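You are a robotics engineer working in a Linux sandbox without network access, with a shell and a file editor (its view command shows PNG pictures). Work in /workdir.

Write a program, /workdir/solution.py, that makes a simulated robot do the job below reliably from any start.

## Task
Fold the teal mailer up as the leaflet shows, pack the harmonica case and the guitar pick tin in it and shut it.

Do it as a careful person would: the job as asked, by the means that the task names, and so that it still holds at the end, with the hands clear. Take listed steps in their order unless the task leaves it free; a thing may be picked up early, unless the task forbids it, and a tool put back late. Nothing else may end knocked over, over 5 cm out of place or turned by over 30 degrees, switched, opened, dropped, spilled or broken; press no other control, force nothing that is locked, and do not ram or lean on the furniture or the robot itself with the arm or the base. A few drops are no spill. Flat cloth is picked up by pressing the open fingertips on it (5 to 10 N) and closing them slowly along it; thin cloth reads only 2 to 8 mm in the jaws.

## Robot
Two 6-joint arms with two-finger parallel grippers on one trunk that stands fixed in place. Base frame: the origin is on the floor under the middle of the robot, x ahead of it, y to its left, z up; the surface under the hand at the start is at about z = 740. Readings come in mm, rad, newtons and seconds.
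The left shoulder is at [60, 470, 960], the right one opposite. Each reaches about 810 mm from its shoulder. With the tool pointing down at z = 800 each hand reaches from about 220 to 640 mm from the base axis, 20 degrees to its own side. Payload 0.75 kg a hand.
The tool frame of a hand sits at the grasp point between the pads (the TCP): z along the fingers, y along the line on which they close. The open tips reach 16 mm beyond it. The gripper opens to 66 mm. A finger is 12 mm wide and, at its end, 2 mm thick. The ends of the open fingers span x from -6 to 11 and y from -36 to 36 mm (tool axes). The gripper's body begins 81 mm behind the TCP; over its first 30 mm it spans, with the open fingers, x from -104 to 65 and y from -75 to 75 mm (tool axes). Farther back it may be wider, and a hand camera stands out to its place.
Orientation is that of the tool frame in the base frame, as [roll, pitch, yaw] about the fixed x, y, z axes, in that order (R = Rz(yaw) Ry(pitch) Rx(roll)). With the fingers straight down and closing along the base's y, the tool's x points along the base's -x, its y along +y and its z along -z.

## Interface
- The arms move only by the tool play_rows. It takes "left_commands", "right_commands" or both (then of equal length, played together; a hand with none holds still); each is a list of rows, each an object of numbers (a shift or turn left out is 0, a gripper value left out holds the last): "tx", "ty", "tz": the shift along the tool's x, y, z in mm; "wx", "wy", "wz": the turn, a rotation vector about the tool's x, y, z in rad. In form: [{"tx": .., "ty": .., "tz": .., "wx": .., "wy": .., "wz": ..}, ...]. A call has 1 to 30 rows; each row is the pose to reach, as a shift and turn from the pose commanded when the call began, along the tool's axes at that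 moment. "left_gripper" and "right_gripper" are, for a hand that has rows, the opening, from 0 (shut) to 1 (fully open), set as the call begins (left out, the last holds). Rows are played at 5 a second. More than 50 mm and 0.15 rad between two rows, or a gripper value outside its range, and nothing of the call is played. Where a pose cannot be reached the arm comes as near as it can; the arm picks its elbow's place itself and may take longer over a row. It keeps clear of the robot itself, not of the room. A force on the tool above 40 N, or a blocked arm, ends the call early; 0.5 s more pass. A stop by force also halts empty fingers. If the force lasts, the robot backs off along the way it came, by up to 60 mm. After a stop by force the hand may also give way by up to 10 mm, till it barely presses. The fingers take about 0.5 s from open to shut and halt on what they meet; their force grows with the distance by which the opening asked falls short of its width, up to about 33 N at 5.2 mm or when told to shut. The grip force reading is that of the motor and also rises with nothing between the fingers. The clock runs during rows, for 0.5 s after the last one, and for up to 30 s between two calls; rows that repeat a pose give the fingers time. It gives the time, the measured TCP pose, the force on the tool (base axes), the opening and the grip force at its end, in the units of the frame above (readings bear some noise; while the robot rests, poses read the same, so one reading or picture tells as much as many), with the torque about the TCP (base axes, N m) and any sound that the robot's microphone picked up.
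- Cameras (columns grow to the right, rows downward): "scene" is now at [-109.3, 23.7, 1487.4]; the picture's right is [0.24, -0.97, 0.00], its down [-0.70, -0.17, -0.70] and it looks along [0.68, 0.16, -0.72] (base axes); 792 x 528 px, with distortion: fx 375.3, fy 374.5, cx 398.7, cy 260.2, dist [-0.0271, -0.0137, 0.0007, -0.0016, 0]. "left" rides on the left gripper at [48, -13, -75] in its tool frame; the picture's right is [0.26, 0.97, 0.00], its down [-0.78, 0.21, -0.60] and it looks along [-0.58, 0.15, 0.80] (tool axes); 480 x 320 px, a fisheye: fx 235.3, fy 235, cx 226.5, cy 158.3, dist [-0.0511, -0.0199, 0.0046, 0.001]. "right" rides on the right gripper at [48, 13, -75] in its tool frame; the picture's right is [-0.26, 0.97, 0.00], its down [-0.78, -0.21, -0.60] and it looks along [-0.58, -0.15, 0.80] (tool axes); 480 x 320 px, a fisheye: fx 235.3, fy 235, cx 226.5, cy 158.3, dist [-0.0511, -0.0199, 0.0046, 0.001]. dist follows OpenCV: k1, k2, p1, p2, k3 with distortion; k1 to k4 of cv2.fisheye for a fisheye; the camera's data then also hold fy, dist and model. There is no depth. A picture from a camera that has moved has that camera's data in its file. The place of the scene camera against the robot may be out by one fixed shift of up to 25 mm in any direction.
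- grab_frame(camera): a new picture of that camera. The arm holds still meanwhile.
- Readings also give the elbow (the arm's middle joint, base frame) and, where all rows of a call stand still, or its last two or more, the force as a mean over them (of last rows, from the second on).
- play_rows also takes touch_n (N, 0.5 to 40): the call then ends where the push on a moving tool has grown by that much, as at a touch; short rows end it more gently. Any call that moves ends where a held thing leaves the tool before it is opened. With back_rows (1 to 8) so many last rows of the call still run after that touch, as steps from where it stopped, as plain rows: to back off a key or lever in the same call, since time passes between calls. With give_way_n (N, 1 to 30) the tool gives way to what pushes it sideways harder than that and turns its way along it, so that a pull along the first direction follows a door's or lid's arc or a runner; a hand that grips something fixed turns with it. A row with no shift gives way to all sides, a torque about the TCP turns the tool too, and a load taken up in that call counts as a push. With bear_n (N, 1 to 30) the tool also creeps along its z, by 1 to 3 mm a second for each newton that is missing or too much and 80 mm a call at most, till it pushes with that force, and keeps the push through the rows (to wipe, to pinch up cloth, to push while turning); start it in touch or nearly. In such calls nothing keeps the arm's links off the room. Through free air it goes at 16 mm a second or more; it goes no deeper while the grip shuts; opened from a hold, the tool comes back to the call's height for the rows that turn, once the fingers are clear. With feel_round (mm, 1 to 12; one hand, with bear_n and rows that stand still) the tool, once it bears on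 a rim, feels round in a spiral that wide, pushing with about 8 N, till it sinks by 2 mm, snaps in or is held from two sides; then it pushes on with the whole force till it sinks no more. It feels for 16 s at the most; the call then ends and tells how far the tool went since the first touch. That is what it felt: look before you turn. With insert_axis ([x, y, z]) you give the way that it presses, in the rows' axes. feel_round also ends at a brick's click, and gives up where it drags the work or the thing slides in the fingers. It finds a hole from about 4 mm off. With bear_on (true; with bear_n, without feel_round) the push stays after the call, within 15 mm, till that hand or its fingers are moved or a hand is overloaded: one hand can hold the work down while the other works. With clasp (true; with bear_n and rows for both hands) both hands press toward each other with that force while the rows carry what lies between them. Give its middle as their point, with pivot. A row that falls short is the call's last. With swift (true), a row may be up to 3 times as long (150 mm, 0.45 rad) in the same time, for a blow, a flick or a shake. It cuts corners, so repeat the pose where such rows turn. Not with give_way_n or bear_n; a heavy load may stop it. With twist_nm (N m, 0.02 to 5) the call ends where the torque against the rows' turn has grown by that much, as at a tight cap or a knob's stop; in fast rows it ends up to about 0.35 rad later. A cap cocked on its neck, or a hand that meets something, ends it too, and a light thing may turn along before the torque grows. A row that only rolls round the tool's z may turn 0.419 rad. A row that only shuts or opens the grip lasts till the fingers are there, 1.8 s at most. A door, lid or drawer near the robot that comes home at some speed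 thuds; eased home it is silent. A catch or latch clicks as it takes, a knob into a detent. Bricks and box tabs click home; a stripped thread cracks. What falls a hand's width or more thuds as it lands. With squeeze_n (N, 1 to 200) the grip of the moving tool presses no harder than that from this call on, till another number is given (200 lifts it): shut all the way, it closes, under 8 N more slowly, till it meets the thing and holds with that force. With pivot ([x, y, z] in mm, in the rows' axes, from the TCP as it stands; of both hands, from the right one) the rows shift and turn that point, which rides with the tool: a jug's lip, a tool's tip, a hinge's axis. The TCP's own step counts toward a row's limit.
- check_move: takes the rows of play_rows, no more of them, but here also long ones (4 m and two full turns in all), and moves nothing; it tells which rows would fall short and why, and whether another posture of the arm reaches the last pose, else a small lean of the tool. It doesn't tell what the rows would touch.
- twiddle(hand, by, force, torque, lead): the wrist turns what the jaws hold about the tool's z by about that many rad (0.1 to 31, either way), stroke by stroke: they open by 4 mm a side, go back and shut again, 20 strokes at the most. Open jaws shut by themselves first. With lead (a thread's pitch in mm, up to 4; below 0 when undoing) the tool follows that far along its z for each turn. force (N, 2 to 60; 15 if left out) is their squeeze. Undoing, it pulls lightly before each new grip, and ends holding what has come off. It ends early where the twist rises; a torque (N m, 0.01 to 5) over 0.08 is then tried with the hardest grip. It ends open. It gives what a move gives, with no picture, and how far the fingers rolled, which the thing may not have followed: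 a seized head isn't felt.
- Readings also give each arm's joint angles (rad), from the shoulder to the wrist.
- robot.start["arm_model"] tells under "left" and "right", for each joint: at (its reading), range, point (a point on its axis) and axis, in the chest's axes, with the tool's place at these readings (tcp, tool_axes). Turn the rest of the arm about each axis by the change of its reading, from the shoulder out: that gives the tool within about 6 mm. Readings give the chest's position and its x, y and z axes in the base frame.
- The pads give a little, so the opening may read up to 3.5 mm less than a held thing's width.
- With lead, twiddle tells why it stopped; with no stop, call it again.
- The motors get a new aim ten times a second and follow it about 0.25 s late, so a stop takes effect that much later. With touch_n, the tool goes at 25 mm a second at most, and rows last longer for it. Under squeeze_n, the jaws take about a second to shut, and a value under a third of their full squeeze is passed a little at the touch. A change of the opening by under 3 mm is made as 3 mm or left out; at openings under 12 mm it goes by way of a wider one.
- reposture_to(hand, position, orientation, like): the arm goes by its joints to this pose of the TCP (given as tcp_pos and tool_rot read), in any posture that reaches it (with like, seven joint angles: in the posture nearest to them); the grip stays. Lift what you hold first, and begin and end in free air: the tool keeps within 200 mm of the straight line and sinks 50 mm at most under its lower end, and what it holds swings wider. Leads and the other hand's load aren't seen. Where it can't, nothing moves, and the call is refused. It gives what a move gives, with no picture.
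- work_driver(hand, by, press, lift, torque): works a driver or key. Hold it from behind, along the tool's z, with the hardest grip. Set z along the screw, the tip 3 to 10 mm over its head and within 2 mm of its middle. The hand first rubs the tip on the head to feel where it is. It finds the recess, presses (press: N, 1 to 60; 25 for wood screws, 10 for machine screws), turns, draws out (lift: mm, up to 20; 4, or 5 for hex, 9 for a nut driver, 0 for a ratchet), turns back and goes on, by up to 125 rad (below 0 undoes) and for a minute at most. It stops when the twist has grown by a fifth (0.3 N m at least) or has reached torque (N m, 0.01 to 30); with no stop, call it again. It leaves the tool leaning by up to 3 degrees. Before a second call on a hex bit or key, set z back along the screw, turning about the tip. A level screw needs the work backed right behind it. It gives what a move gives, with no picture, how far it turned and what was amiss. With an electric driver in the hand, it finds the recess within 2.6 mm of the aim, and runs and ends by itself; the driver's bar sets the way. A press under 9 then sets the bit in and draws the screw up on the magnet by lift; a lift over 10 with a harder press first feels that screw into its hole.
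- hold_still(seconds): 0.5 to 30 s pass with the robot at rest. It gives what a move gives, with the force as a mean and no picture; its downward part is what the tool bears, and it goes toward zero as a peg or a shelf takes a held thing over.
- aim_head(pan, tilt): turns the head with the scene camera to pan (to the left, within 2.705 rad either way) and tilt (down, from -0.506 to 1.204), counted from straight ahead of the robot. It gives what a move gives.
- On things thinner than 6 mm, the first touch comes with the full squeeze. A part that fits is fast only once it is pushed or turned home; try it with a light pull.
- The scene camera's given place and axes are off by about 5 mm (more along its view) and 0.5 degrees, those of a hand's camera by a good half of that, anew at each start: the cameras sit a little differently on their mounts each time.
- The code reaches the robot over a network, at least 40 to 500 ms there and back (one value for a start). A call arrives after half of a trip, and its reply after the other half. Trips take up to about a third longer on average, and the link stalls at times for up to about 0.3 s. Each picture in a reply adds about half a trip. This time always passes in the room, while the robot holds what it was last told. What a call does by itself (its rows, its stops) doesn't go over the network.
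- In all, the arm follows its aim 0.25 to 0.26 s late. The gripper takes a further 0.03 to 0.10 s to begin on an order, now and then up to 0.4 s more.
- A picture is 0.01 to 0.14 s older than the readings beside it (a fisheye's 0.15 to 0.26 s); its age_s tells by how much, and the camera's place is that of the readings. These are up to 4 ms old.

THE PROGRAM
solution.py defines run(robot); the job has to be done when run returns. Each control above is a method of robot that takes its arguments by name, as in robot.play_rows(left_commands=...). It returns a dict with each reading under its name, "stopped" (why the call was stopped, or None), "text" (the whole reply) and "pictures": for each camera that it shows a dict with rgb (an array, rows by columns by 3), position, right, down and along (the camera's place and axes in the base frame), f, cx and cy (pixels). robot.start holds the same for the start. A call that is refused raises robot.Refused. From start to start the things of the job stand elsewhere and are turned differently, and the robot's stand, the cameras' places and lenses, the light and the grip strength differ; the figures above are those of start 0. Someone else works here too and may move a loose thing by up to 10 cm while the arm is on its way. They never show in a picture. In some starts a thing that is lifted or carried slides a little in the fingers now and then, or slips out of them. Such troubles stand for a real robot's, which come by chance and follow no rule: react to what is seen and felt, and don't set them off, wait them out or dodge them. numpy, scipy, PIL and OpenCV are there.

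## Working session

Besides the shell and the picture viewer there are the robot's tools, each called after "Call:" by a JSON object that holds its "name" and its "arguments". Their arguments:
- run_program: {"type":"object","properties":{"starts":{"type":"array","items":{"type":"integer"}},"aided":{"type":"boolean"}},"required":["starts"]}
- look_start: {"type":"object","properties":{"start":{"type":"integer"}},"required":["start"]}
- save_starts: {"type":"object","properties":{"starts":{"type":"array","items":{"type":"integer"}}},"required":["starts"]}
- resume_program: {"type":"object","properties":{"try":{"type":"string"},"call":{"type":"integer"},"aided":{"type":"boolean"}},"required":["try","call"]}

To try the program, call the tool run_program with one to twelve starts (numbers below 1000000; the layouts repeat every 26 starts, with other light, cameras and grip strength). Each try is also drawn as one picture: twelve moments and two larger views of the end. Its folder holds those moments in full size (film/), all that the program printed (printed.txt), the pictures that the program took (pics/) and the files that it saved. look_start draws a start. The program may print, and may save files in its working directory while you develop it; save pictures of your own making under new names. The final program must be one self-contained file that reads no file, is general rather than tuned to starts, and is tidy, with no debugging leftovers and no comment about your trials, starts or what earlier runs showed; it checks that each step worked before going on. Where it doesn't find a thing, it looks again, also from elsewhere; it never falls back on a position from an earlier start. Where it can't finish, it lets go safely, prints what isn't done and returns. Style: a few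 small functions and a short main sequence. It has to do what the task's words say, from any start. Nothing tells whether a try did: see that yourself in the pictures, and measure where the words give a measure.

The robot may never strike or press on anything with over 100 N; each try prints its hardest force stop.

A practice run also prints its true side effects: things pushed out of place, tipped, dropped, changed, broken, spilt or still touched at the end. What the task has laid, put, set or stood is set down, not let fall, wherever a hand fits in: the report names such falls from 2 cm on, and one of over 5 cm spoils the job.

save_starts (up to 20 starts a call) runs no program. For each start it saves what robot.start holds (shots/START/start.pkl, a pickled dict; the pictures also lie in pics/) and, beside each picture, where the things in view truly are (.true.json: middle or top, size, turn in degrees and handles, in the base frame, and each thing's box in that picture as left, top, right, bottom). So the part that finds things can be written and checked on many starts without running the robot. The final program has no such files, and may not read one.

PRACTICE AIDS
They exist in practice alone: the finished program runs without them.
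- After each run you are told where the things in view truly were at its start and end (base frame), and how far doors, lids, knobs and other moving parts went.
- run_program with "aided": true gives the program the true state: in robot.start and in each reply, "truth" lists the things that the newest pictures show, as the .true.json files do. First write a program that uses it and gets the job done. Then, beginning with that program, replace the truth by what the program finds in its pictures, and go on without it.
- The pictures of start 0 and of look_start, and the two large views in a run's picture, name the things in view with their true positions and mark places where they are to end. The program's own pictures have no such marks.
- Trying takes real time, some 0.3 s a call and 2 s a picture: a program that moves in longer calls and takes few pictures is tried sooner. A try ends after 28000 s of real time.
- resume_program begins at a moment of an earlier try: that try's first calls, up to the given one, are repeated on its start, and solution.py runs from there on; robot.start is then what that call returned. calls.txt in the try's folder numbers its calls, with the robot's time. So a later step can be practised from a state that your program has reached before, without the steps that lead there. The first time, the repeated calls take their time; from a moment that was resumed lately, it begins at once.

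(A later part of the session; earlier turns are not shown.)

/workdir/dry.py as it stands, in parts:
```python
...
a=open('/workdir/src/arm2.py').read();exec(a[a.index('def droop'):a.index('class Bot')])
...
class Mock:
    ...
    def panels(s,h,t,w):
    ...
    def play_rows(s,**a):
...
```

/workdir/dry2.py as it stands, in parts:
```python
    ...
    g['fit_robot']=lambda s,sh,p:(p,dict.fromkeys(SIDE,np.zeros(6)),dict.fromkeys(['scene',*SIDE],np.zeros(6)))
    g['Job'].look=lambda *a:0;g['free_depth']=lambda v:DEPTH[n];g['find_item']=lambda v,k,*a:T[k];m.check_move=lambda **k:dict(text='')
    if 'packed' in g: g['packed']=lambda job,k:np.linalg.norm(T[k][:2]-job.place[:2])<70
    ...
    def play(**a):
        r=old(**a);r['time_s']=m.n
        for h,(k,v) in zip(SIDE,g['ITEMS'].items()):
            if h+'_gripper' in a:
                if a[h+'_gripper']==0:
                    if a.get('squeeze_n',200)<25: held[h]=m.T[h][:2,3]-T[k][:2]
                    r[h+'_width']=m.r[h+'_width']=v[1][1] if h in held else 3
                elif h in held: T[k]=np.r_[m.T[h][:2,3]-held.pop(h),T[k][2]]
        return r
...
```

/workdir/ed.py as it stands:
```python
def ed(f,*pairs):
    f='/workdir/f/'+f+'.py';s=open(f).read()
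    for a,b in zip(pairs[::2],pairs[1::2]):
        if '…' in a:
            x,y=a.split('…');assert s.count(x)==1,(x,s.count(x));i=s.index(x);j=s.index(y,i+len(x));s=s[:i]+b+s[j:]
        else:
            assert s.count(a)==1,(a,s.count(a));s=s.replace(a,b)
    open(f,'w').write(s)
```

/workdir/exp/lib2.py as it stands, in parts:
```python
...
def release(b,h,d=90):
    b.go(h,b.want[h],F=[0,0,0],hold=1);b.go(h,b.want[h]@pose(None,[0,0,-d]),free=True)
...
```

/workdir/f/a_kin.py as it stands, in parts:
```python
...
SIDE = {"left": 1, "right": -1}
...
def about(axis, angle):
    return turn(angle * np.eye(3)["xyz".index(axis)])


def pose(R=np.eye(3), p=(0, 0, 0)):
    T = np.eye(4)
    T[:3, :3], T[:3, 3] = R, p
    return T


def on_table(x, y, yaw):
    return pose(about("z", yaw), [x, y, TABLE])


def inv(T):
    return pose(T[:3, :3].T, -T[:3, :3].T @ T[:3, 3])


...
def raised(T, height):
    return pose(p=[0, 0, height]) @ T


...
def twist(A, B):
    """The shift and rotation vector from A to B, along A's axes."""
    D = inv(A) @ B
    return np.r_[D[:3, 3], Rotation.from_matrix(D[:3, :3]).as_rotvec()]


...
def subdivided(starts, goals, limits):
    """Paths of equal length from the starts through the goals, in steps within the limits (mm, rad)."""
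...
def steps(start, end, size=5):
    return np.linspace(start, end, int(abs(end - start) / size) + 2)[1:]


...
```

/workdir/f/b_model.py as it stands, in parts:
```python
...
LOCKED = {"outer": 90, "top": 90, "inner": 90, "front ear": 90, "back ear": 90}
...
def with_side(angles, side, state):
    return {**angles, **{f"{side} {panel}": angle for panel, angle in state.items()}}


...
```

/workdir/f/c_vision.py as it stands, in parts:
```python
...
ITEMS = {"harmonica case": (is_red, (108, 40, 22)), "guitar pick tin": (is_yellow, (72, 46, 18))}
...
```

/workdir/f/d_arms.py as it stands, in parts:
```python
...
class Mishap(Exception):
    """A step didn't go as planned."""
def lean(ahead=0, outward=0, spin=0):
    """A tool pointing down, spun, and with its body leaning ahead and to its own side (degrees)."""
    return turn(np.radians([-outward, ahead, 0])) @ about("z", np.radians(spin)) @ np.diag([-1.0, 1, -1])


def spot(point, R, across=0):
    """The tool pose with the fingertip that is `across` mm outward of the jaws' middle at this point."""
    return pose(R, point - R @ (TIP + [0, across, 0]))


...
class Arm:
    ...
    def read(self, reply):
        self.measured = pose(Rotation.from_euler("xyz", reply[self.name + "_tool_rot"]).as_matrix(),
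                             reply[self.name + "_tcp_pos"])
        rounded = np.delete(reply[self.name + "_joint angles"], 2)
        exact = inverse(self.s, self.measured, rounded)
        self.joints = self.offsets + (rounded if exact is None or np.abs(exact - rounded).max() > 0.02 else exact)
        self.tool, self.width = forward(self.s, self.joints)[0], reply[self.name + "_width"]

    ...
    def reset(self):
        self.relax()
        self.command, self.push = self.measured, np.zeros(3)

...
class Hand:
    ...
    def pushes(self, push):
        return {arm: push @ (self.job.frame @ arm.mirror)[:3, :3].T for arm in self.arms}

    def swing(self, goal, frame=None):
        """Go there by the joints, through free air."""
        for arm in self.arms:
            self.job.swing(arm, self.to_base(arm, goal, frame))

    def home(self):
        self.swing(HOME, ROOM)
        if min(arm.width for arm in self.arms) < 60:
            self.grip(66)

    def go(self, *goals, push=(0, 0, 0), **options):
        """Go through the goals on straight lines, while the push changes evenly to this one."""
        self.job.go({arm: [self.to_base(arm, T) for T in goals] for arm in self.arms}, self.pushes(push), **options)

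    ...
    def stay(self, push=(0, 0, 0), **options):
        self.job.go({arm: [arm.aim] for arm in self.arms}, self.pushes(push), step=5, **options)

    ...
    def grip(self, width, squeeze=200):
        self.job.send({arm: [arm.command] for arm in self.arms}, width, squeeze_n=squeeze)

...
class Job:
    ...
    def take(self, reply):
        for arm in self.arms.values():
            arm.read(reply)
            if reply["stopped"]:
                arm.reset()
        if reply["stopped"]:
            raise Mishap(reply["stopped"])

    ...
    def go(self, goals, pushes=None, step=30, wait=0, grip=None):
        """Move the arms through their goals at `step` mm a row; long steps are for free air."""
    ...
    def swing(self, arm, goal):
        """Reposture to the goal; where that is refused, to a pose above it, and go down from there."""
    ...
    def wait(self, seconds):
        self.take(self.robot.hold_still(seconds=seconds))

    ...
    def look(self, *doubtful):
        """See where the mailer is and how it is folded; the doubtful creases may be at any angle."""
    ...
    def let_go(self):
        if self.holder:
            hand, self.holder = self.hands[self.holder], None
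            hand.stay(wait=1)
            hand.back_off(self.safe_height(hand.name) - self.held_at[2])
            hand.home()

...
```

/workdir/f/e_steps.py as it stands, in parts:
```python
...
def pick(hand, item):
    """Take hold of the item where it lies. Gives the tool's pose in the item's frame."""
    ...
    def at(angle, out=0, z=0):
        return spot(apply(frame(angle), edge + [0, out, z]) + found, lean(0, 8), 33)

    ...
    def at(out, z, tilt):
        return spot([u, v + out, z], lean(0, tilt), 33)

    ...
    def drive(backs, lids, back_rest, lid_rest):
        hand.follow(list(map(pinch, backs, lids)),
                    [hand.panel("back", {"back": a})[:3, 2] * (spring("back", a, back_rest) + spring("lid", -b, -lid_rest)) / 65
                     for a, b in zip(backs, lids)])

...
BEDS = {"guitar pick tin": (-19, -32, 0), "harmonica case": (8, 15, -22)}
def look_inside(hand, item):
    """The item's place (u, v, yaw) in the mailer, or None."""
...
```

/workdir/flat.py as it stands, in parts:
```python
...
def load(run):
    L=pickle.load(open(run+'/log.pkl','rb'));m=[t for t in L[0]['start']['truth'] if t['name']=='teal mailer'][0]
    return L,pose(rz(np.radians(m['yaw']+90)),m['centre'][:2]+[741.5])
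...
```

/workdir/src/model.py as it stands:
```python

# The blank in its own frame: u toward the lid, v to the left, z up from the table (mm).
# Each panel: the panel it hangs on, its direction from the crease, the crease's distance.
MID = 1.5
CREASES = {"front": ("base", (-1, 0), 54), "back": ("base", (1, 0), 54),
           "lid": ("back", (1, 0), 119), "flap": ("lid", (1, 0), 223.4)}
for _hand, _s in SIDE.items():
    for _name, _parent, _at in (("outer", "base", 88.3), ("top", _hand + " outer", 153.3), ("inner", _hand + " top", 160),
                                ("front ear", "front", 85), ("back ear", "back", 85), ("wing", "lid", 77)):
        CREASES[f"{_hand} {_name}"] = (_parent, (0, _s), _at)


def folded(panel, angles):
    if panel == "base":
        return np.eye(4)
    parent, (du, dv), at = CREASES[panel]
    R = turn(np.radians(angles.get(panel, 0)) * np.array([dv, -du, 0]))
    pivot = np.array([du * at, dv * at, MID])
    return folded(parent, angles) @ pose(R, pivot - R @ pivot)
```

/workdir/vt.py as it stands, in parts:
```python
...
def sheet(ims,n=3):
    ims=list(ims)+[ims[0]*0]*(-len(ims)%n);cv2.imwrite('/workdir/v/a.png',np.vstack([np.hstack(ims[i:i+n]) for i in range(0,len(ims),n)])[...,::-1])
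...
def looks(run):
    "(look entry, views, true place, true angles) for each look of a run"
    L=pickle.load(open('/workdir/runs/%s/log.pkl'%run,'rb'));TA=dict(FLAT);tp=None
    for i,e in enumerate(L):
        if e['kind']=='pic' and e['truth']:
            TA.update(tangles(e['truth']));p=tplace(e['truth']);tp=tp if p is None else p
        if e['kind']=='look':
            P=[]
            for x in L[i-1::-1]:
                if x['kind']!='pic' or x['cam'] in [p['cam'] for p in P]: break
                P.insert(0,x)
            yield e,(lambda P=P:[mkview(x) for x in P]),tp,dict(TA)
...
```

```bash
cd /workdir; ./rep 045 | cut -c1-130 | grep -vE 'move |find '; ./rep 045 'fold the side' | grep -A1 -E 'fold_sides:(1[3-9]|2[0-6])|==' | grep -v '^--' | cut -c1-170 | awk '/^ +\[/{printf "%s\n",$0;next}{printf "%s",$0} /^==/{print ""}' | sed 's/  */ /g' | grep -v '^ \['
```

```text
== 045_start12 t=739
  99 fold back wall         360 -3 5 e-5,3,0 |   
 158 fold back wall         365 -2 3 e-5,3,-0 | lbe 6 BA 38  
 222 fold back wall         405 -2 1 e-4,3,1 | lbe -42 rbe -42 BA 89 LI -46  
 271 fold front wall        408 -4 -1 e-3,3,0 | FR 56  
 310 fold front wall        411 -4 -2 e-3,3,1 | rfe -27 FR 89 lfe -27  
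 357 fold left back ear     408 -3 0 e-3,3,0 | lbe 98 BA 85 LI -39  
 390 fold left front ear    409 -4 -0 e-3,2,1 | lfe 98  
 404 fold right back ear    410 -4 -1 e-2,3,0 |  | SEEN lfe 104(98) 
 435 fold right back ear    406 -4 -4 e-2,4,0 | rbe 98 BA 82 | SEEN lfe 105(98) 
 466 fold right front ear   406 -4 -4 e-2,4,-1 | rfe 98 | SEEN lfe 106(98) 
 496 raise right side       405 -3 -4 e-4,5,0 | ri 7 ro 48 | SEEN lfe 108(98) 
 512 raise left side        406 -5 -3 e-3,2,1 | rt 18 | SEEN lfe 105(98) 
 541 raise left side        407 -5 -3 e-2,2,1 | li 7 lo 48  
 549 fold side walls        406 -4 -3 e-3,3,1 | lt 17 | SEEN ri 21(7) rfe 106(98) 
 591 fold side walls        411 -5 -4 e-3,3,0 | ri 100 rt 80 li 99 rfe 90 ro 90 lt 80 lbe 90 lo 90 rbe 90 lfe 90 BA 89  
 626 fold tuck flap         412 -4 -4 e-3,2,0 | LI -42 FL 58  
 648 fold left wing         412 -4 -4 e-3,2,0 | lw 68 LI -37  
 687 fold right wing        414 -5 -4 e-2,3,0 | rw 63  
  !! 720 MISHAP pack the pick tin: Mishap("the guitar pick tin isn't seen in the mailer")
 739 pack pick tin          417 -2 -3 e9,214,1 | LI -42  LOST
  !! 739 MISHAP pack the pick tin: Mishap("the mailer isn't seen as expected")
== 045_start2 t=595
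 116 fold back wall         364 2 -1 e-3,-2,0 |   
 148 fold back wall         362 3 1 e-2,-2,-0 | BA 38 lbe 6  
 179 fold back wall         407 1 0 e-2,-2,0 | BA 35  
 209 fold back wall         407 1 0 e-2,-2,0 | rbe -42 BA 89 LI -44 lbe -42  
 256 fold front wall        411 1 -2 e-1,-2,-0 | FR 53  
 294 fold front wall        413 -0 -2 e0,-2,1 | rfe -25 FR 88 lfe -25  
 339 fold left back ear     410 -0 1 e-0,-3,1 | BA 84 LI -39 lbe 98  
 371 fold left front ear    411 -1 -0 e0,-4,1 | lfe 98  
 414 fold right back ear    407 -2 -4 e-1,-1,0 | rbe 98 | SEEN lfe 106(98) 
 446 fold right front ear   408 -2 -4 e-0,-1,0 | rfe 97 | SEEN lfe 109(98) lbe 105(98) 
 475 raise right side       407 -2 -4 e-1,-1,0 | ro 48 ri 6 | SEEN lfe 112(98) lbe 106(98) 
 489 raise left side        409 -2 -3 e1,-3,1 | rt 19 | SEEN lfe 105(98) lbe 106(98) 
 518 raise left side        408 -3 -3 e-0,-4,1 | lo 48 li 6 | SEEN lfe 107(98) 
 525 fold side walls        407 -2 -4 e-1,-2,0 | lt 18 | SEEN li 19(6) rfe 89(97) lfe 109(98) 
  !! 539 MISHAP fold the side walls: Mishap('stopped in row 3 (left hand): the held thing left the tool; the commanded pose is now
 550 fold side walls        406 3 -2 e-0,-2,0 | rbe 88 ro 51 rt 57 ri 22 lbe 89 rfe 90 lfe 89 lt 53 li 20 | SEEN lfe 114(89) rfe 7
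 550 fold side walls        406 4 -2 e-0,-1,0 |  | SEEN lfe 114(89) rfe 77(90) 
 595 fold side walls        400 4 -1 e0,-2,0 | ri 39 lt 56 lo 51 li 40 | SEEN ri 56(39) 
  !! 595 MISHAP fold the side walls: Mishap('the left inner stands at 51 degrees')
== 045_start20 t=663
 153 fold back wall         395 1 4 e1,-1,-0 | lbe 4 BA 37  
 223 fold back wall         410 1 0 e1,-1,-1 | rbe -44 lbe -44 BA 89 LI -47  
 276 fold front wall        416 2 -2 e2,-1,0 | FR 54  
 317 fold front wall        420 1 -3 e3,-2,-0 | rfe -29 lfe -29 FR 90 BA 87  
 368 fold left back ear     415 1 -1 e2,-3,0 | lbe 98 LI -40  
 404 fold left front ear    416 1 -1 e2,-2,0 | lfe 97  
 455 fold right back ear    414 -1 -3 e2,-1,-0 | rbe 99  
 490 fold right front ear   416 -1 -3 e3,-1,-1 | rfe 98 | SEEN lfe 104(97) 
 522 raise right side       415 -0 -3 e2,-0,-1 | ri 7 ro 49 | SEEN lfe 104(97) 
 538 raise left side        417 -1 -2 e2,-3,-0 | rt 18  
 569 raise left side        417 -1 -2 e2,-3,-0 | li 5 lo 49 | SEEN lfe 104(97) 
 579 fold side walls        417 -0 -3 e2,-1,-1 | lt 20 | SEEN lfe 107(97) 
  !! 595 MISHAP fold the side walls: Mishap('stopped in row 3 (left hand): the held thing left the tool; the commanded pose is now
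 610 fold side walls        405 3 1 e3,-1,-0 | ri 24 li 22 rt 58 lt 55 rfe 91 lfe 89 rbe 89 lbe 89 | SEEN lfe 108(89) rfe 105(91) 
 610 fold side walls        405 3 1 e3,-1,-0 |  | SEEN lfe 109(89) rfe 105(91) 
 663 fold side walls        403 5 1 e2,-2,0 | ri 41 li 42 ro 52 lo 52  
  !! 663 MISHAP fold the side walls: Mishap('the left inner stands at 52 degrees')
== 045_start5 t=862
 104 fold back wall         355 -2 1 e-6,-0,0 |   
 152 fold back wall         355 1 2 e-5,-0,-0 | lbe 6 BA 40  
 191 fold back wall         407 1 0 e-5,0,-1 | BA 36  
 224 fold back wall         407 1 0 e-5,-1,-1 | lbe -43 rbe -43 BA 89 LI -47  
 280 fold front wall        413 2 -4 e-5,-0,-1 | FR 50  
 324 fold front wall        420 3 -5 e-3,-1,0 | rfe -30 lfe -30 BA 87 FR 90  
 379 fold left back ear     417 4 -3 e-4,-1,0 | lbe 99 BA 84 LI -39  
 417 fold left front ear    418 3 -3 e-3,-1,0 | lfe 98  
 470 fold right back ear    414 3 -6 e-4,0,-1 | rbe 99 | SEEN lw -12(1) 
 507 fold right front ear   414 4 -5 e-5,1,-0 | rfe 98 | SEEN rfe 104(98) 
 540 raise right side       415 5 -6 e-4,2,-1 | ri 13 ro 49  
 558 raise left side        417 6 -5 e-3,-0,-0 | rt 12  
 591 raise left side        416 5 -5 e-3,-1,-0 | li 6 lt 19 lo 49  
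 602 fold side walls        415 6 -5 e-4,-0,-0 |  | SEEN li 20(6) lt 5(19) 
 656 fold side walls        422 5 -5 e-3,-1,-0 | li 99 ri 99 lt 80 rt 80 lo 90 ro 90 rfe 90 lbe 90 lfe 90 rbe 90 BA 89  
 696 fold tuck flap         423 6 -5 e-3,-0,-0 | LI -42 FL 57  
 721 fold left wing         423 5 -6 e-3,-1,-1 | lw 70 LI -38  
 765 fold right wing        422 5 -5 e-4,0,-0 | rw 64  
  !! 807 MISHAP pack the pick tin: Mishap("the guitar pick tin isn't seen in the mailer")
  !! 862 MISHAP pack the pick tin: Mishap("the guitar pick tin isn't in the fingers")
== 045_start12 t=739
 543 fold_sides:7 r -2,12,3 lag -0,1,0 F -3,4,3 w0.0 562 fold_sides:13 l -15,64,41 lag 6,4,4 F -2,2,4 w55.2 r -13,67,40 lag 5,1,5 F 1,0,4 w55.0 [ 5. -6. 0.] ri 33 rt 83 li 33 lt 82
 563 fold_sides:14 l -16,75,37 lag 8,5,4 F -1,-1,3 w30.4 r -18,78,35 lag 9,1,6 F -2,1,3 w30.1 [ 3. -5. -1.] ri 63 li 61 rfe 93 lbe 91 rbe 90 lfe 94
 565 fold_sides:15 l -11,75,22 lag 3,2,1 F -3,4,3 w30.6 r -11,75,21 lag 3,2,1 F -3,5,4 w31.1 [ 6. -4. -1.] ri 69 rt 86 li 69 lt 86 lfe 92
 567 fold_sides:16 l -8,85,21 lag 0,-1,1 F -1,3,1 w8.5 r -8,85,20 lag 0,-1,2 F -2,3,2 w8.5 [ 8. -4. -1.] ri 106 rt 74 li 107 rfe 90 lt 73
 568 fold_sides:17 [ 8. -4. -1.] 
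 571 fold_sides:18 l -8,85,19 lag -0,-1,-2 F -3,3,16 w9.0 r -7,85,19 lag -1,-1,-2 F -1,4,19 w9.0 heard: click, click, click, click [ 8. -4. -1.] ri 100 rt 80 li 100 lt 80 BA 88
 575 fold_sides:21 [ 8. -4. -1.] 
 576 fold_sides:22 [ 8. -4. -1.] 
 579 fold_sides:23 l -10,85,12 lag 2,-1,5 F -0,-1,0 w9.2 r -10,85,13 lag 2,-1,4 F -1,2,1 w9.2 [ 8. -4. -1.] 
 580 fold_sides:24 l -10,85,12 lag 2,-1,5 F -1,2,-0 w20.2 r -10,85,13 lag 2,-1,4 F -3,3,0 w20.2 [ 8. -4. -1.] 
 581 fold_sides:25 l -8,75,27 lag -0,2,-0 F 4,-4,-2 w36.1 r -7,77,27 lag -1,0,-0 F 3,-5,-2 w36.1 [ 8. -4. -1.] 
 583 fold_sides:26 l -7,68,55 lag -1,2,-0 F 5,-4,-1 w55.2 r -9,70,55 lag 1,-0,-0 F 2,-5,-2 w55.2 [ 8. -4. -1.] 
== 045_start2 t=595
 520 fold_sides:7 r -0,14,2 lag -1,1,0 F -3,4,4 w0.0 538 fold_sides:13 l -16,64,40 lag 7,5,5 F 0,0,2 w54.8 r -14,67,40 lag 6,1,5 F 0,0,3 w54.6 [2. 0. 1.] rt 93 ri 21 lt 93 li 24
 539 fold_sides:14 l -18,74,35 lag 0,0,0 F 0,-1,2 w32.1 r -15,77,36 lag 0,-0,0 F 0,0,2 w32.1 [-0. 2. 1.] rbe 90 rt 98 ri 44 lbe 91 rfe 90 lfe 93 lt 98 li 46
 567 fold_sides:13 l -16,66,39 lag 8,3,6 F -1,2,2 w55.0 r -17,68,38 lag 8,0,8 F -1,3,1 w55.1 [-1. 2. -0.] ro 86 rt 85 ri 36 lt 88 lo 88 li 31
 568 fold_sides:14 l -19,76,35 lag 11,4,6 F -1,0,0 w32.4 r -17,77,34 lag 9,3,7 F -1,-0,2 w30.4 [-3. 3. 1.] ro 90 rt 97 ri 49 rfe 93 lfe 93 lt 97 li 47
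 570 fold_sides:15 l -11,75,22 lag 3,2,-0 F -2,4,3 w32.5 r -10,74,22 lag 2,3,1 F -2,4,4 w30.5 [1. 3. 1.] ri 56 li 54
 572 fold_sides:16 l -12,78,22 lag 4,6,1 F -4,3,1 w22.7 r -12,78,21 lag 4,6,1 F -2,2,2 w22.4 [ 0. 3. -0.] ri 65 rfe 89 lfe 89 li 65
 573 fold_sides:17 [ 0. 2. -0.] 
 575 fold_sides:18 l -12,78,22 lag 4,6,-4 F -4,2,19 w22.9 r -12,78,21 lag 4,6,-4 F -3,1,17 w22.6 [ 0. 2. -0.] 
 579 fold_sides:21 [ 0. 2. -0.] 
 580 fold_sides:22 l -11,78,19 lag 3,6,-2 F -1,-2,13 w23.9 r -12,78,19 lag 4,6,-2 F -1,-1,14 w23.6 [ 0. 2. -0.] 
 583 fold_sides:23 l -11,78,19 lag 3,6,-2 F -3,-1,8 w23.9 r -12,78,18 lag 4,6,-1 F -2,0,2 w23.7 [ 0. 2. -0.] li 68
 584 fold_sides:24 l -11,78,19 lag 3,6,-2 F -1,-1,6 w22.6 [ 0. 2. -0.] rt 94 ri 69 lt 92 li 72
 586 fold_sides:25 l -10,75,26 lag 2,2,0 F 4,-4,-2 w35.8 r -11,76,26 lag 3,1,1 F 3,-6,-4 w36.1 [-1. 2. -0.] tilt 6 ri 60 li 63
 587 fold_sides:26 l -7,71,54 lag -1,-1,1 F 5,-3,-2 w54.9 r -9,72,53 lag 0,-2,2 F 2,-4,-2 w55.3 [ 0. 2. -0.] tilt 2 ro 79 rt 70 ri 46 lbe 88 lt 69 lo 79 li 47
== 045_start20 t=663
 571 fold_sides:7 r 0,13,4 lag -1,1,0 F -3,5,5 w0.0 593 fold_sides:13 l -17,66,39 lag 8,2,6 F -2,3,4 w55.1 r -16,66,40 lag 7,3,5 F 0,0,3 w55.1 [-3. 2. -0.] ri 25 li 21 rt 92 lt 97 lbe 96
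 595 fold_sides:14 l -20,75,34 lag 0,0,0 F -0,-0,2 w30.9 r -20,75,35 lag 0,-0,0 F -1,-1,1 w30.6 [-6. 2. -0.] ri 47 li 48 rt 99 rfe 93 lfe 95 rbe 92
 630 fold_sides:13 l -18,67,38 lag 9,1,7 F -2,2,2 w55.1 r -18,66,38 lag 10,2,7 F -1,0,1 w55.1 [-4. 3. 0.] ri 35 li 33 rt 87 lt 88
 632 fold_sides:14 l -20,79,33 lag 11,1,8 F -2,2,2 w32.3 r -20,76,33 lag 12,3,8 F -1,0,2 w30.3 [-7. 1. 0.] ri 50 li 54 rt 98 lt 97 ro 89 lo 89
 634 fold_sides:15 l -13,75,21 lag 5,2,1 F -3,4,2 w32.6 r -14,74,20 lag 6,4,2 F -2,4,3 w30.3 [-3. 3. 0.] ri 57
 636 fold_sides:16 l -14,78,21 lag 6,6,1 F -3,2,2 w22.4 r -15,78,20 lag 7,6,2 F -2,1,-0 w23.1 [-3. 2. 0.] tilt 1 ri 67 li 68 lt 95 rfe 89
 637 fold_sides:17 [-3. 2. 0.] rt 95
 640 fold_sides:18 l -13,78,21 lag 5,6,-4 F -5,4,18 w22.4 r -14,77,19 lag 6,7,-2 F -3,-0,16 w23.5 [-3. 2. 0.] 
 644 fold_sides:21 [-3. 2. 0.] li 71
 645 fold_sides:22 [-3. 2. 0.] ri 69
 648 fold_sides:23 l -12,79,20 lag 4,5,-2 F -4,3,4 w23.1 r -12,77,19 lag 4,7,-1 F -2,-1,4 w23.5 [-1. 3. 0.] lt 92
 651 fold_sides:24 [-1. 3. 1.] li 74 rt 92
 652 fold_sides:25 l -10,75,26 lag 2,3,0 F 4,-5,-2 w36.4 r -9,76,26 lag 1,1,1 F 4,-5,-2 w36.0 [0. 2. 1.] tilt 6 ri 64 li 65 lt 89
 654 fold_sides:26 l -8,70,54 lag -0,0,1 F 3,-4,-2 w55.8 r -8,71,54 lag -1,-0,1 F 4,-4,-1 w55.1 [0. 2. 1.] tilt 3 ri 47 li 49 rt 69 lt 68 ro 79 lo 79 rbe 88
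== 045_start5 t=862
 594 fold_sides:7 r -1,14,6 lag -0,0,-0 F -1,-0,7 w0.0 619 fold_sides:13 l -15,65,40 lag 6,3,5 F -1,1,3 w55.1 r -16,69,38 lag 7,-1,7 F -2,3,1 w54.8 [5. 0. 0.] li 34 ri 41 lt 83 rt 83 lbe 96 rbe 94
 621 fold_sides:14 l -17,74,36 lag 9,5,6 F 1,-1,2 w32.2 r -16,78,34 lag 8,2,7 F 0,-1,1 w31.8 [4. 0. 1.] li 56 ri 58 lt 88 rt 89 rfe 93 lbe 92 rbe 89
 623 fold_sides:15 l -11,74,21 lag 3,3,1 F -3,4,2 w30.3 r -11,76,20 lag 3,1,2 F -2,4,3 w32.2 [ 7. -1. 0.] li 66 ri 64 lfe 92
 626 fold_sides:16 l -8,86,21 lag -0,-2,1 F -3,5,4 w8.5 r -8,85,21 lag 0,-1,2 F -2,5,2 w8.5 [10. 0. 0.] li 109 ri 110 lt 71 rt 70 rfe 90
 627 fold_sides:17 [10. 0. 0.] 
 630 fold_sides:18 l -7,85,20 lag -1,-1,-2 F -5,6,17 w8.9 r -8,85,19 lag -0,-1,-2 F -5,7,19 w8.9 heard: click, click, click, click [10. 0. 0.] li 100 ri 100 lt 80 rt 80 BA 88
 634 fold_sides:21 [10. 0. 0.] 
 636 fold_sides:22 [10. 0. 0.] 
 640 fold_sides:23 l -7,86,14 lag -1,-2,3 F -2,3,4 w9.2 r -8,85,13 lag -0,-1,4 F -1,2,-1 w9.2 [10. 0. 0.] 
 641 fold_sides:24 l -7,86,14 lag -1,-2,3 F -2,2,1 w20.4 r -8,85,13 lag 0,-1,4 F -0,1,-0 w20.4 [10. 0. 0.] 
 643 fold_sides:25 l -8,77,27 lag -1,0,-1 F 5,-5,-2 w36.3 r -8,77,27 lag -0,0,-0 F 3,-5,-4 w36.3 [10. 0. 0.] 
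 645 fold_sides:26 l -8,70,55 lag -1,0,-0 F 5,-4,-3 w55.1 r -9,70,55 lag 0,1,-0 F 4,-5,-2 w55.1 [10. 0. 0.] 
```

```bash
cd /workdir
./rep 045_start5 'pack the pick' | cut -c1-150 | sed 's/  */ /g' | head -34; ./rep 045_start12 'pack the pick' | cut -c1-150 | sed 's/  */ /g'| sed -n 16,34p; python3 - <<'E'
from vt import *
ims=[]
for r in ('045_start5','045_start12'):
  L=pickle.load(open('/workdir/runs/%s/log.pkl'%r,'rb'))
  print([{k:v for k,v in e['reply'].items() if 'click' in str(v) and k!='text'} for e in L if e['kind']=='move' and 'click' in e['reply']['text']])
  i=[e['kind']=='note' and 'seen in the mailer' in e['text'] for e in L].index(True)
  for x in L[i-2:i]:
    im=cv2.imdecode(x['data']['rgb'],1);ims.append(cv2.resize(im[130:290,280:520] if x['cam']=='scene' else im,(840,560),interpolation=cv2.INTER_CUBIC))
sheet(ims,2)
E
```

```text
== 045_start5 t=862
 768 pack:2 l 2,16,5 lag 0,-0,0 F -1,-0,10 w0.0
 [ 4. -0. 0.] 
 770 pack:2 l -23,36,108 lag -1,-1,-2 F 4,-4,-1 w0.0
 [3. 1. 0.] 
 773 pack:2 l -111,210,141 lag -1,1,-1 F 2,-1,-1 w0.0
 [3. 1. 0.] 
 775 pack:2 l -110,210,141 lag -1,0,-1 F 2,-1,-2 w65.9
 [3. 1. 0.] 
 777 pick:4 
 [3. 1. 0.] 
 780 pick:6 r -51,434,78 lag 0,0,-1 F -3,1,-0 w65.9
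 [3. 1. 0.] 
 782 pick:16 r -49,435,31 lag -0,0,-2 F 0,0,1 w65.9
 [3. 1. 0.] 
 784 pick:17 r -49,435,8 lag 0,-0,-1 F 0,-1,2 w65.9
 [3. 1. 0.] 
 787 pick:18 r -49,435,7 lag 0,-1,0 F 2,-1,4 w45.1
 [3. 1. 0.] 
 790 pack:6 r 3,253,33 lag 1,-1,1 F -4,3,0 w45.1
 [3. 1. 0.] 
 790 pack pick tin 422 5 -6 e-3,-1,-1 | 
 797 pack:8 r 3,32,36 lag 1,0,0 F 1,-1,0 w45.1
 [7. 7. 3.] 
 799 pack:9 r 4,32,11 lag 0,0,1 F -0,-2,1 w45.1
 [7. 7. 3.] 
 801 pack:10 r 4,32,11 lag 0,0,1 F 0,-1,2 w54.8
 [8. 7. 3.] 
 803 pack:11 r 4,33,102 lag 0,-0,-0 F -1,-0,-2 w55.1
 [8. 7. 3.] 
 805 look_inside:2 r 0,26,124 lag -0,-1,1 F 4,-5,-1 w55.1
 [8. 7. 3.] 
 807 look_inside:3 r 0,26,125 lag -0,-1,0 F 4,-5,-1 w65.9
 [8. 7. 3.] 
 701 pick:17 r -52,423,6 lag 1,-0,1 F 2,-0,2 w65.8
 [ 2. -3. -0.] 
 703 pick:18 r -52,423,6 lag 2,0,1 F -1,0,2 w45.1
 [ 2. -3. -0.] 
 707 pack:6 r 4,255,32 lag 0,-1,1 F -4,3,1 w45.1
 [ 2. -3. -0.] 
 707 pack pick tin 413 -5 -4 e-3,3,0 | 
 712 pack:8 r 3,34,35 lag 1,-0,1 F 1,-1,0 w45.1
 [6. 1. 2.] 
 714 pack:9 r 3,34,10 lag 1,-1,1 F 0,-0,1 w45.1
 [6. 1. 2.] 
 715 pack:10 r 2,36,7 lag 2,-2,4 F -5,6,2 w54.7
 [6. 1. 1.] 
 717 pack:11 r 5,32,103 lag -1,1,-2 F 0,0,-3 w55.2
 [6. 1. 1.] 
 719 look_inside:2 r -0,25,124 lag 0,0,1 F 4,-5,-2 w55.2
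 [6. 1. 1.] 
 720 look_inside:3 r 1,25,125 lag -1,-0,-0 F 4,-4,-1 w66.0
 [6. 1. 1.] 
[{'heard': 'click, click, click, click'}]
[{'heard': 'click, click, click, click'}]
```

View /workdir/v/a.png

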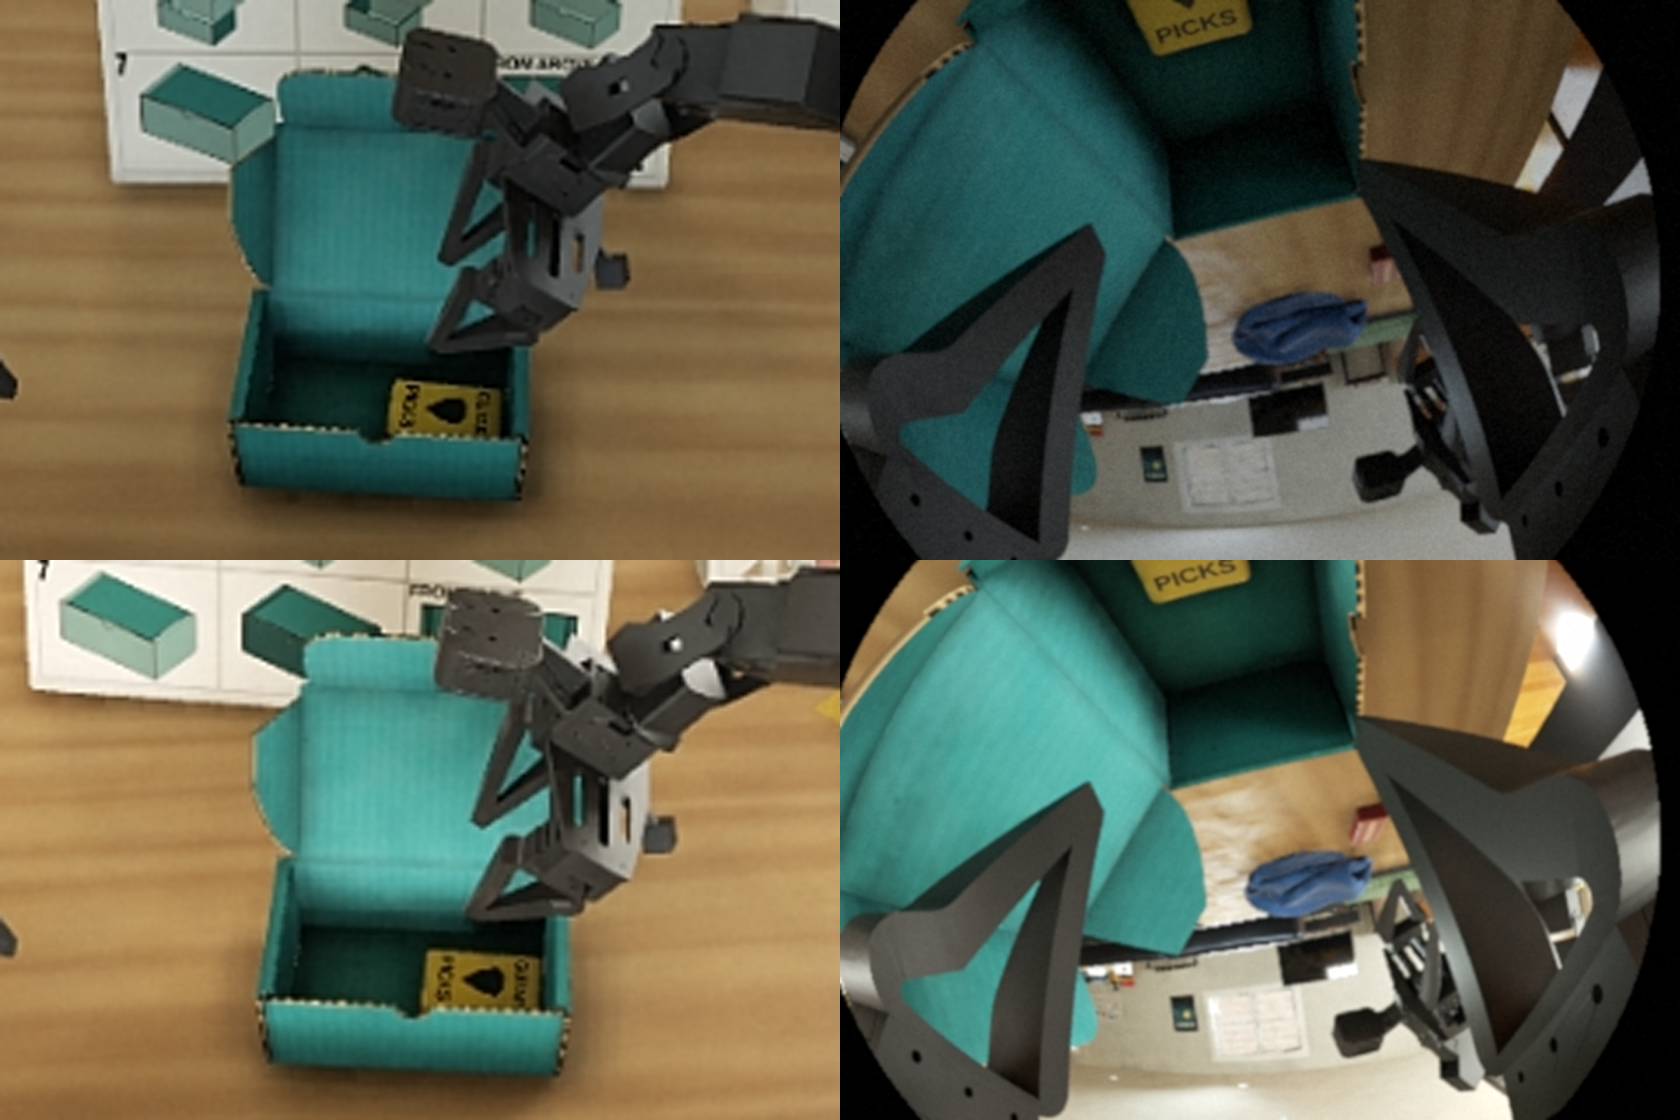

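```bash
cd /workdir && python3 - <<'E'
from ed import ed
ed('a_kin','import cv2\n','import re\n\nimport cv2\n')
ed('d_arms','''        self.holder = self.held_at = None
''','''        self.holder = self.held_at = self.carrier = None
        self.clicks = 0
''','''    def take(self, reply):…    def go(self, goals, pushes=None''','''    def take(self, reply, may_stop=False):
        self.clicks += str(reply.get("heard")).count("click")
        for arm in self.arms.values():
            arm.read(reply)
        if reply["stopped"] and not may_stop:
            for arm in self.arms.values():
                arm.reset()
            raise Mishap(reply["stopped"])

    def send(self, commands, grip=None, **options):
        """Play the commands. The robot stops when a panel slides out of the fingers; then go on from there."""
        commands = subdivided([arm.command for arm in commands], commands, (45, 0.14))
        count, played = max(map(len, commands.values())), 30
        for arm, poses in commands.items():
            options[arm.name + "_commands"] = [dict(zip(("tx", "ty", "tz", "wx", "wy", "wz"), twist(arm.command, T).tolist()))
                                               for T in poses[:played]]
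            if grip is not None:
                options[arm.name + "_gripper"] = grip / 66
        reply = self.robot.play_rows(**options)
        for arm, poses in commands.items():
            arm.command = poses[:played][-1]
        slid_out = not self.carrier and "left the tool" in str(reply["stopped"])
        self.take(reply, slid_out)
        if slid_out:
            played = min([count - 1, *map(int, re.findall(r"row (\\d+)", reply["stopped"]))])
            for arm in self.arms.values():
                commands.setdefault(arm, [arm.command] * count)
                arm.command = arm.measured
        if played < count:
            self.send({arm: poses[played:] for arm, poses in commands.items()})

    def play(self, paths, pushes, grip=None):
        """Play each arm's path, a pose to a row, with a push for each row or one for all."""
        self.send({arm: list(map(arm.command_for, path, np.broadcast_to(pushes[arm], (len(path), 3))))
                   for arm, path in paths.items()}, grip)

''')
ed('e_steps','''    backs = np.r_[steps(max(back, 62), 150), steps(150, 165, 2.5)]…    hand.grip(40)''','''    backs = np.r_[steps(max(back, 62), 150), steps(150, 161, 2.5)]
    drive(backs, np.minimum(lid, 75 - backs), back, lid)
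    job.angles.update({"back": 89, "lid": -47, "left back ear": -43, "right back ear": -43})
    job.wait(8)
    backs = steps(161, 94)
    drive(backs, np.interp(backs, [94, 161], [-48, -86]), 94, -48)
''','''    hands.go(*way_in[3:], push=[0, -2, -5], step=8, wait=5)…    hands.grip(20)''','''    hands.go(*way_in[3:], push=[0, -2, -4], step=8)
    hands.go(at(95, 38, 12, 32), push=[0, -2, -4], step=6, wait=1, grip=32)
    for _ in range(3):
        hands.go(at(93, 20, 8, 32), at(93, 7, 4, 32), push=[0, -2, -2], step=6, grip=32)
        hands.go(at(89, 11, 4, 10), step=6, wait=4, grip=0)
        for hand in job.hands.values():
            if hand.arm.width > 13:  # its tabs stick on the base: rock the inner finger up
                hand.go(at(89, 10, 13, 20), at(89, 11, 4, 10), step=2, wait=2)
        hands.grip(0, squeeze=12)
        hands.stay([0, 0, -12], wait=4)
        job.wait(3)
        hands.stay(wait=2)
        if job.clicks >= 4:
            break
    for name in SIDE:
        job.angles = with_side(job.angles, name, LOCKED)
''','''    hand.swing(spot([0, 25, 125], lean(0, 35, -90)))''','''    hand.swing(spot([-10, 35, 105], lean(-5, -8, -90)))''',
'''def pack(hand, item):…def push_forward''','''def put_in(hand, item):
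    job, arm, (u, v, tilt), width = hand.job, hand.arm, BEDS[item], ITEMS[item][1][1]
    held = pick(hand, item)
    bed = pose(about("y", np.radians(tilt)), [u, v, 5]) @ pose(p=[width / 2, 0, 0])
    T = max((bed @ pose(about("z", yaw)) @ held for yaw in (np.pi / 2, -np.pi / 2)), key=lambda T: arm.s * T[1, 0])
    job.go({arm: [raised(arm.aim, 20), job.frame @ pose(p=[-30, 220 * arm.s, 22]) @ T]}, step=20)
    job.look()
    job.go({arm: [job.frame @ pose(p=by) @ T for by in ([-30, 200 * arm.s, 80], [-30, 0, 80], [tilt, 0, 70], [tilt / 4, 0, 25])]},
           step=20)
    job.go({arm: [job.frame @ T]}, step=7)
    hand.release()
    hand.back_off(90)


def pack(hand, item):
    hand.job.let_go()
    if look_inside(hand, item) is None:
        hand.home()
        put_in(hand, item)
        if look_inside(hand, item) is None:
            raise Mishap(f"the {item} isn't seen in the mailer")
    hand.home()
    hand.job.look()


''','''    held = inv(on_table(*place)) @ arm.tool
''','''    job.carrier, held = hand.name, inv(on_table(*place)) @ arm.tool
''','''    hand.grip(66)
    job.go({arm: [raised(end, 90)]})''','''    hand.release(20)
    job.go({arm: [raised(end, 90)]})''')
ed('d_arms','''    def back_off(''','''    def release(self, by=9):
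        self.job.carrier = None
        self.grip(min(66, self.arm.width + by))

    def back_off(''','''                hand.grip(min(66, hand.arm.width + 10))''','''                hand.release()''')
E
sed -n 1,200p dry.py | cut -c1-260
```

```text
"kinematic dry run of solution.py: joint limits, wrist singularity, table / plate / other-arm clearance"
import pickle,sys,json,os,numpy as np
from scipy.spatial import cKDTree
exec(open('/workdir/src/kin.py').read())
a=open('/workdir/src/arm2.py').read();exec(a[a.index('def droop'):a.index('class Bot')])
def boxpts(x,y,z,n=4): return np.array([(a,b,c) for a in np.linspace(*x,n) for b in np.linspace(*y,n) for c in np.linspace(*z,n)])
BODY=np.vstack([boxpts((-27,18),(-75,75),(-78,-97),6),boxpts((-104,-35),(-25,25),(-96,-132)),boxpts((20,62),(-25,25),(-73,-92),3),boxpts((-30,30),(-30,30),(-100,-230),4)])
def fingers(w): return np.array([(x,s*(w/2+y),z) for s in(1,-1) for z,xs,t in((-10,(-14,15),14),(-45,(-32,25),30),(-70,(-32,25),30)) for x in xs for y in(0,t)])
exec(open('/workdir/src/model.py').read())
import cv2
def rect(u0,u1,v0,v1): return [(u0,v0),(u1,v0),(u1,v1),(u0,v1)]
POLY={'base':rect(-54,54,-88,88),'front':rect(-118,-54,-85,85),'back':rect(54,119,-85,85),'lid':rect(119,223.4,-77,77),'flap':rect(223.4,282,-72,72)}
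for _h,_s in SIDE.items():
    ear=[(57.5,85),(57.5,134),(101.5,134),(115.3,110),(116.5,85)]
    for n,p in (('outer',rect(-55.5,55.5,88.3,153.3)),('top',rect(-52,52,153.3,160)),('inner',rect(-51,51,160,225)),('back ear',ear),('front ear',[(-u,v) for u,v in ear]),('wing',[(123,77),(124.5,86),(141,112),(166,132),(199.5,132),(218,77)])): POLY[_h+' '+n]=
def sdist(poly,P):
    A=np.array(poly,float);E=np.roll(A,-1,0)-A;N=np.c_[E[:,1],-E[:,0]];N/=np.linalg.norm(N,axis=1)[:,None];N*=np.sign(((A-A.mean(0))*N).sum(1))[:,None]
    d=((P[:,None,:2]-A)*N).sum(2).max(1);z=np.abs(P[:,2]-1.5)-1.5
    return np.where((d>0)&(z>0),np.hypot(d,z),np.maximum(d,z))
def dense(x,y,z,d=4): return np.stack(np.meshgrid(*[np.linspace(*r,int(abs(r[1]-r[0])/d)+2) for r in(x,y,z)]),-1).reshape(-1,3)
import functools
@functools.lru_cache(200)
def parts(h,w):
    s=SIDE[h];o={'rail':dense((-27,18),(-75,75),(-78,-97)),'d405':dense((-104,-35),(-22,22),(-96,-132),5),'cam':dense((25,60),(-s*28,s*2),(-73,-90)),'body':dense((-30,30),(-30,30),(-100,-230),7)}
    for f in(1,-1):
        P=[]
        for z in np.arange(6,-71,-3.):
            P.append(dense((np.interp(-z,[-16,45],[-3,-32]),np.interp(-z,[-16,45],[9,25])),(f*w/2,f*(w/2+np.interp(-z,[-16,45],[2,30]))),(z,z),4)[::2])
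        o['f+' if f==s else 'f-']=np.vstack(P)
    return o
class Mock:
    proxy=None;last={};rep={};marks=[]
    def panels(s,h,t,w):
        if s.proxy is None: return
        A=s.proxy.ang;a={k:s.last.get(k,0)*(1-t)+v*t for k,v in A.items()};T=inv(s.B())@forward(SIDE[h],s.a[h]);key=(h,round(s.r[h+'_width']))
        if key not in s.cache: s.cache[key]=parts(*key)
        for n,poly in POLY.items():
            M=inv(folded(n,a))@T
            for k,P in s.cache[key].items():
                if sdist(poly,apply(M,P.mean(0)[None]))[0]>100: continue
                d=sdist(poly,apply(M,P)).min();name='%s %s/%s'%(h[0],k,n.replace('left','l').replace('right','r'))
                if d<(0 if k[0]=='f' else 5) and not(k[0]=='f' and (n=='base' or s.a[h] is not None and forward(SIDE[h],s.a[h])[2,3]<755)): w.setdefault(name,[]).append((round(d),round(t,1)))
    cache={}
    def B(s):
        m=[t for t in s.r['truth'] if t['name']=='teal mailer'][0]
        if s.proxy is not None and 'moved' in s.proxy.__dict__:
            B=s.proxy.__dict__.pop('moved');m['centre']=[B[0,3],B[1,3],741];m['yaw']=np.degrees(np.arctan2(B[1,0],B[0,0]))-90
        return pose(rz(np.radians(m['yaw']+90)),list(m['centre'][:2])+[740])
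    class Refused(Exception): pass
    def __init__(s,n):
        s.start=pickle.load(open('/workdir/shots/%d/start.pkl'%n,'rb'));s.r={k:v for k,v in s.start.items() if k!='pictures'}
        s.r['truth']=s.start['truth']=json.load(open('/workdir/shots/%d/pics/000_scene.true.json'%n))['things'];s.n=0
        s.T={h:pose(Rot.from_euler('xyz',s.r[h+'_tool_rot']).as_matrix(),s.r[h+'_tcp_pos']) for h in SIDE}
        s.q={h:np.delete(s.r[h+'_joint angles'],2) for h in SIDE};s.rows=0;s.a=dict(s.q)
    def pts(s,h):
        T,sh,el,wr=forward(SIDE[h],s.a[h],True);return np.vstack([apply(T,np.vstack([BODY,fingers(s.r[h+'_width'])]))])
    def play_rows(s,**a):
        pw={};s.n+=1;T0=dict(s.T);hs=[h for h in SIDE if h+'_commands' in a];w={}
        def note(k,v,lim):
            if v<lim: w[k]=round(min(w.get(k,v),v),2)
        for h in hs:
            if h+'_gripper' in a: s.r[h+'_width']=66*a[h+'_gripper']
        for i in range(len(a[hs[0]+'_commands'])):
            s.rows+=1
            for h in hs:
                r=a[h+'_commands'][i];T=T0[h]@pose(turn([r.get(k,0) for k in('wx','wy','wz')]),[r.get(k,0) for k in('tx','ty','tz')])
                D=inv(s.T[h])@T;assert 'q' in r or np.linalg.norm(D[:3,3])<50 and np.linalg.norm(rotvec(D[:3,:3]))<.15,('row too long',s.n,i,h)
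                q=r['q'] if 'q' in r else inverse(SIDE[h],T,s.q[h]);note(h[0]+' jump',-np.abs(q-s.q[h]).max(),-.3);s.q[h]=q;s.T[h]=T;sg,bd=droop(SIDE[h],q);s.a[h]=np.clip(s.a[h],q+sg-bd,q+sg+bd)
                note(h[0]+' limit%d'%np.minimum(q-Q_LOW,Q_HIGH-q).argmin(),np.minimum(q-Q_LOW,Q_HIGH-q).min(),.12);note(h[0]+' sing',abs(q[4])+('q' in r),.12);note(h[0]+' elbow',q[2]-UPPER_BEND,.45)
                P=s.pts(h);note(h[0]+' table',P[:,2].min()-740,6);m=P[:,0]<195
                if m.any(): note(h[0]+' plate',P[m,2].min()-833,10)
            for h in SIDE: s.panels(h,(i+1)/len(a[hs[0]+'_commands']),pw)
            if cKDTree(s.pts('left')).query(s.pts('right'))[0].min()<60:
                PP={h:{k:apply(forward(SIDE[h],s.a[h]),P[::3]) for k,P in parts(h,s.r[h+'_width']).items()} for h in SIDE}
                for k,P in PP['left'].items():
                    tr=cKDTree(P)
                    for k2,Q in PP['right'].items(): note('hands %s-%s'%(k,k2),tr.query(Q,distance_upper_bound=30)[0].min(),28)
        if s.proxy: s.last=dict(s.proxy.ang)
        for k,v in pw.items():
            if os.environ.get('ALL') or k[2]!='f': s.rep.setdefault(k,[]).append((min(v)[0],s.n))
        for k,v in w.items(): s.rep.setdefault(k,[]).append((v,s.n))
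        if os.environ.get('V'): print('   [call %d]'%s.n,{k:float(v) for k,v in w.items()},*[h[0]+str(s.q[h].round(1)) for h in hs])
        for h in hs:
            T=forward(SIDE[h],s.a[h]);s.r[h+'_tcp_pos']=list(T[:3,3]);s.r[h+'_tool_rot']=list(Rot.from_matrix(T[:3,:3]).as_euler('xyz'));s.r[h+'_joint angles']=list(np.insert(s.a[h],2,0))
        return dict(s.r,stopped=None,text='time_s')
    def hold_still(s,seconds): s.n+=1;return dict(s.r,stopped=None,text='time_s')
    def reposture_to(s,hand,position,orientation,like=None):
        T=pose(Rot.from_euler('xyz',orientation).as_matrix(),position);a=s.q[hand];c=inverse(SIDE[hand],T,np.delete(like,2));rows=[];n=max(2,int(np.abs(c-a).max()/.04),int(np.linalg.norm(T[:3,3]-s.T[hand][:3,3])/20))
        for i in range(n):
            D=inv(s.T[hand])@forward(SIDE[hand],a+(c-a)*(i+1)/n);rows.append(dict(zip(('tx','ty','tz','wx','wy','wz'),np.r_[D[:3,3],rotvec(D[:3,:3])]),q=a+(c-a)*(i+1)/n))
        return s.play_rows(**{hand+'_commands':rows})
    def aim_head(s,**k): s.n+=1;return dict(s.r,stopped=None,text='time_s')
    def grab_frame(s,camera): s.n+=1;s.B();return dict(pictures=s.start['pictures'],truth=s.r['truth'])
if __name__=='__main__':
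    g={'__name__':'x'};exec(open('/workdir/solution.py').read(),g);g['dump']=lambda:0
    if not os.environ.get('V'): g['print']=lambda *a,**k:(Mock.marks.append('%s:%d'%(a[0].strip().replace(' ','_'),m.n)) if a[1:2]==('',) else 0)
    m=Mock(int(sys.argv[1]) if len(sys.argv)>1 else 0);g['STIFF']=g['STIFF']*1e6
    try: g['run'](m)
    finally:
        for k,v in m.rep.items():
            c=[n for _,n in v];r=[];
            for n in c:
                if r and n-r[-1][1]<=3: r[-1][1]=n
                else: r.append([n,n])
            print('REP %s:'%k,' '.join('%d-%d(%g)'%(*x,min(d for d,n in v if x[0]<=n<=x[1])) for x in r))
        print('REP marks',' '.join(m.marks))
    print('ok',m.n,'calls',m.rows,'rows')
```

```bash
cd /workdir && python3 - <<'E'
s=open('dry2.py').read()
s=s.replace("g['Job'].look=lambda *a:0;","g['Job'].look=lambda j,*d:j.angles.update({'lid':-37,d[0]:68} if len(d)==1 and d[0].endswith('wing') else {'lid':-40,'back':84} if len(d)==1 and d[0].endswith('back ear') else {'back':89} if j.angles['left inner']==90 else {});")
s=s.replace("if a.get('squeeze_n',200)<25:","if a.get('squeeze_n')==12: r['heard']='click '*4\n                    if 15<a.get('squeeze_n',200)<25:")
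open('dry2.py','w').write(s)
E
./build "TRACE=('fold the side','pack the h','pu','tu','pr');MISHAPS=0" && ALL=1 PANELS=1 ONLY="pack,pu,tu" python3 dry2.py 2;  ONLY="fold the side" python3 dry2.py 2
```

```text
== start 2 17 calls 543 rows MISHAP move the harmonica case aside: TypeError('_() takes 3 positional arguments but 4 were given')
== start 2 17 calls 543 rows MISHAP move the harmonica case aside: TypeError('_() takes 3 positional arguments but 4 were given')
```

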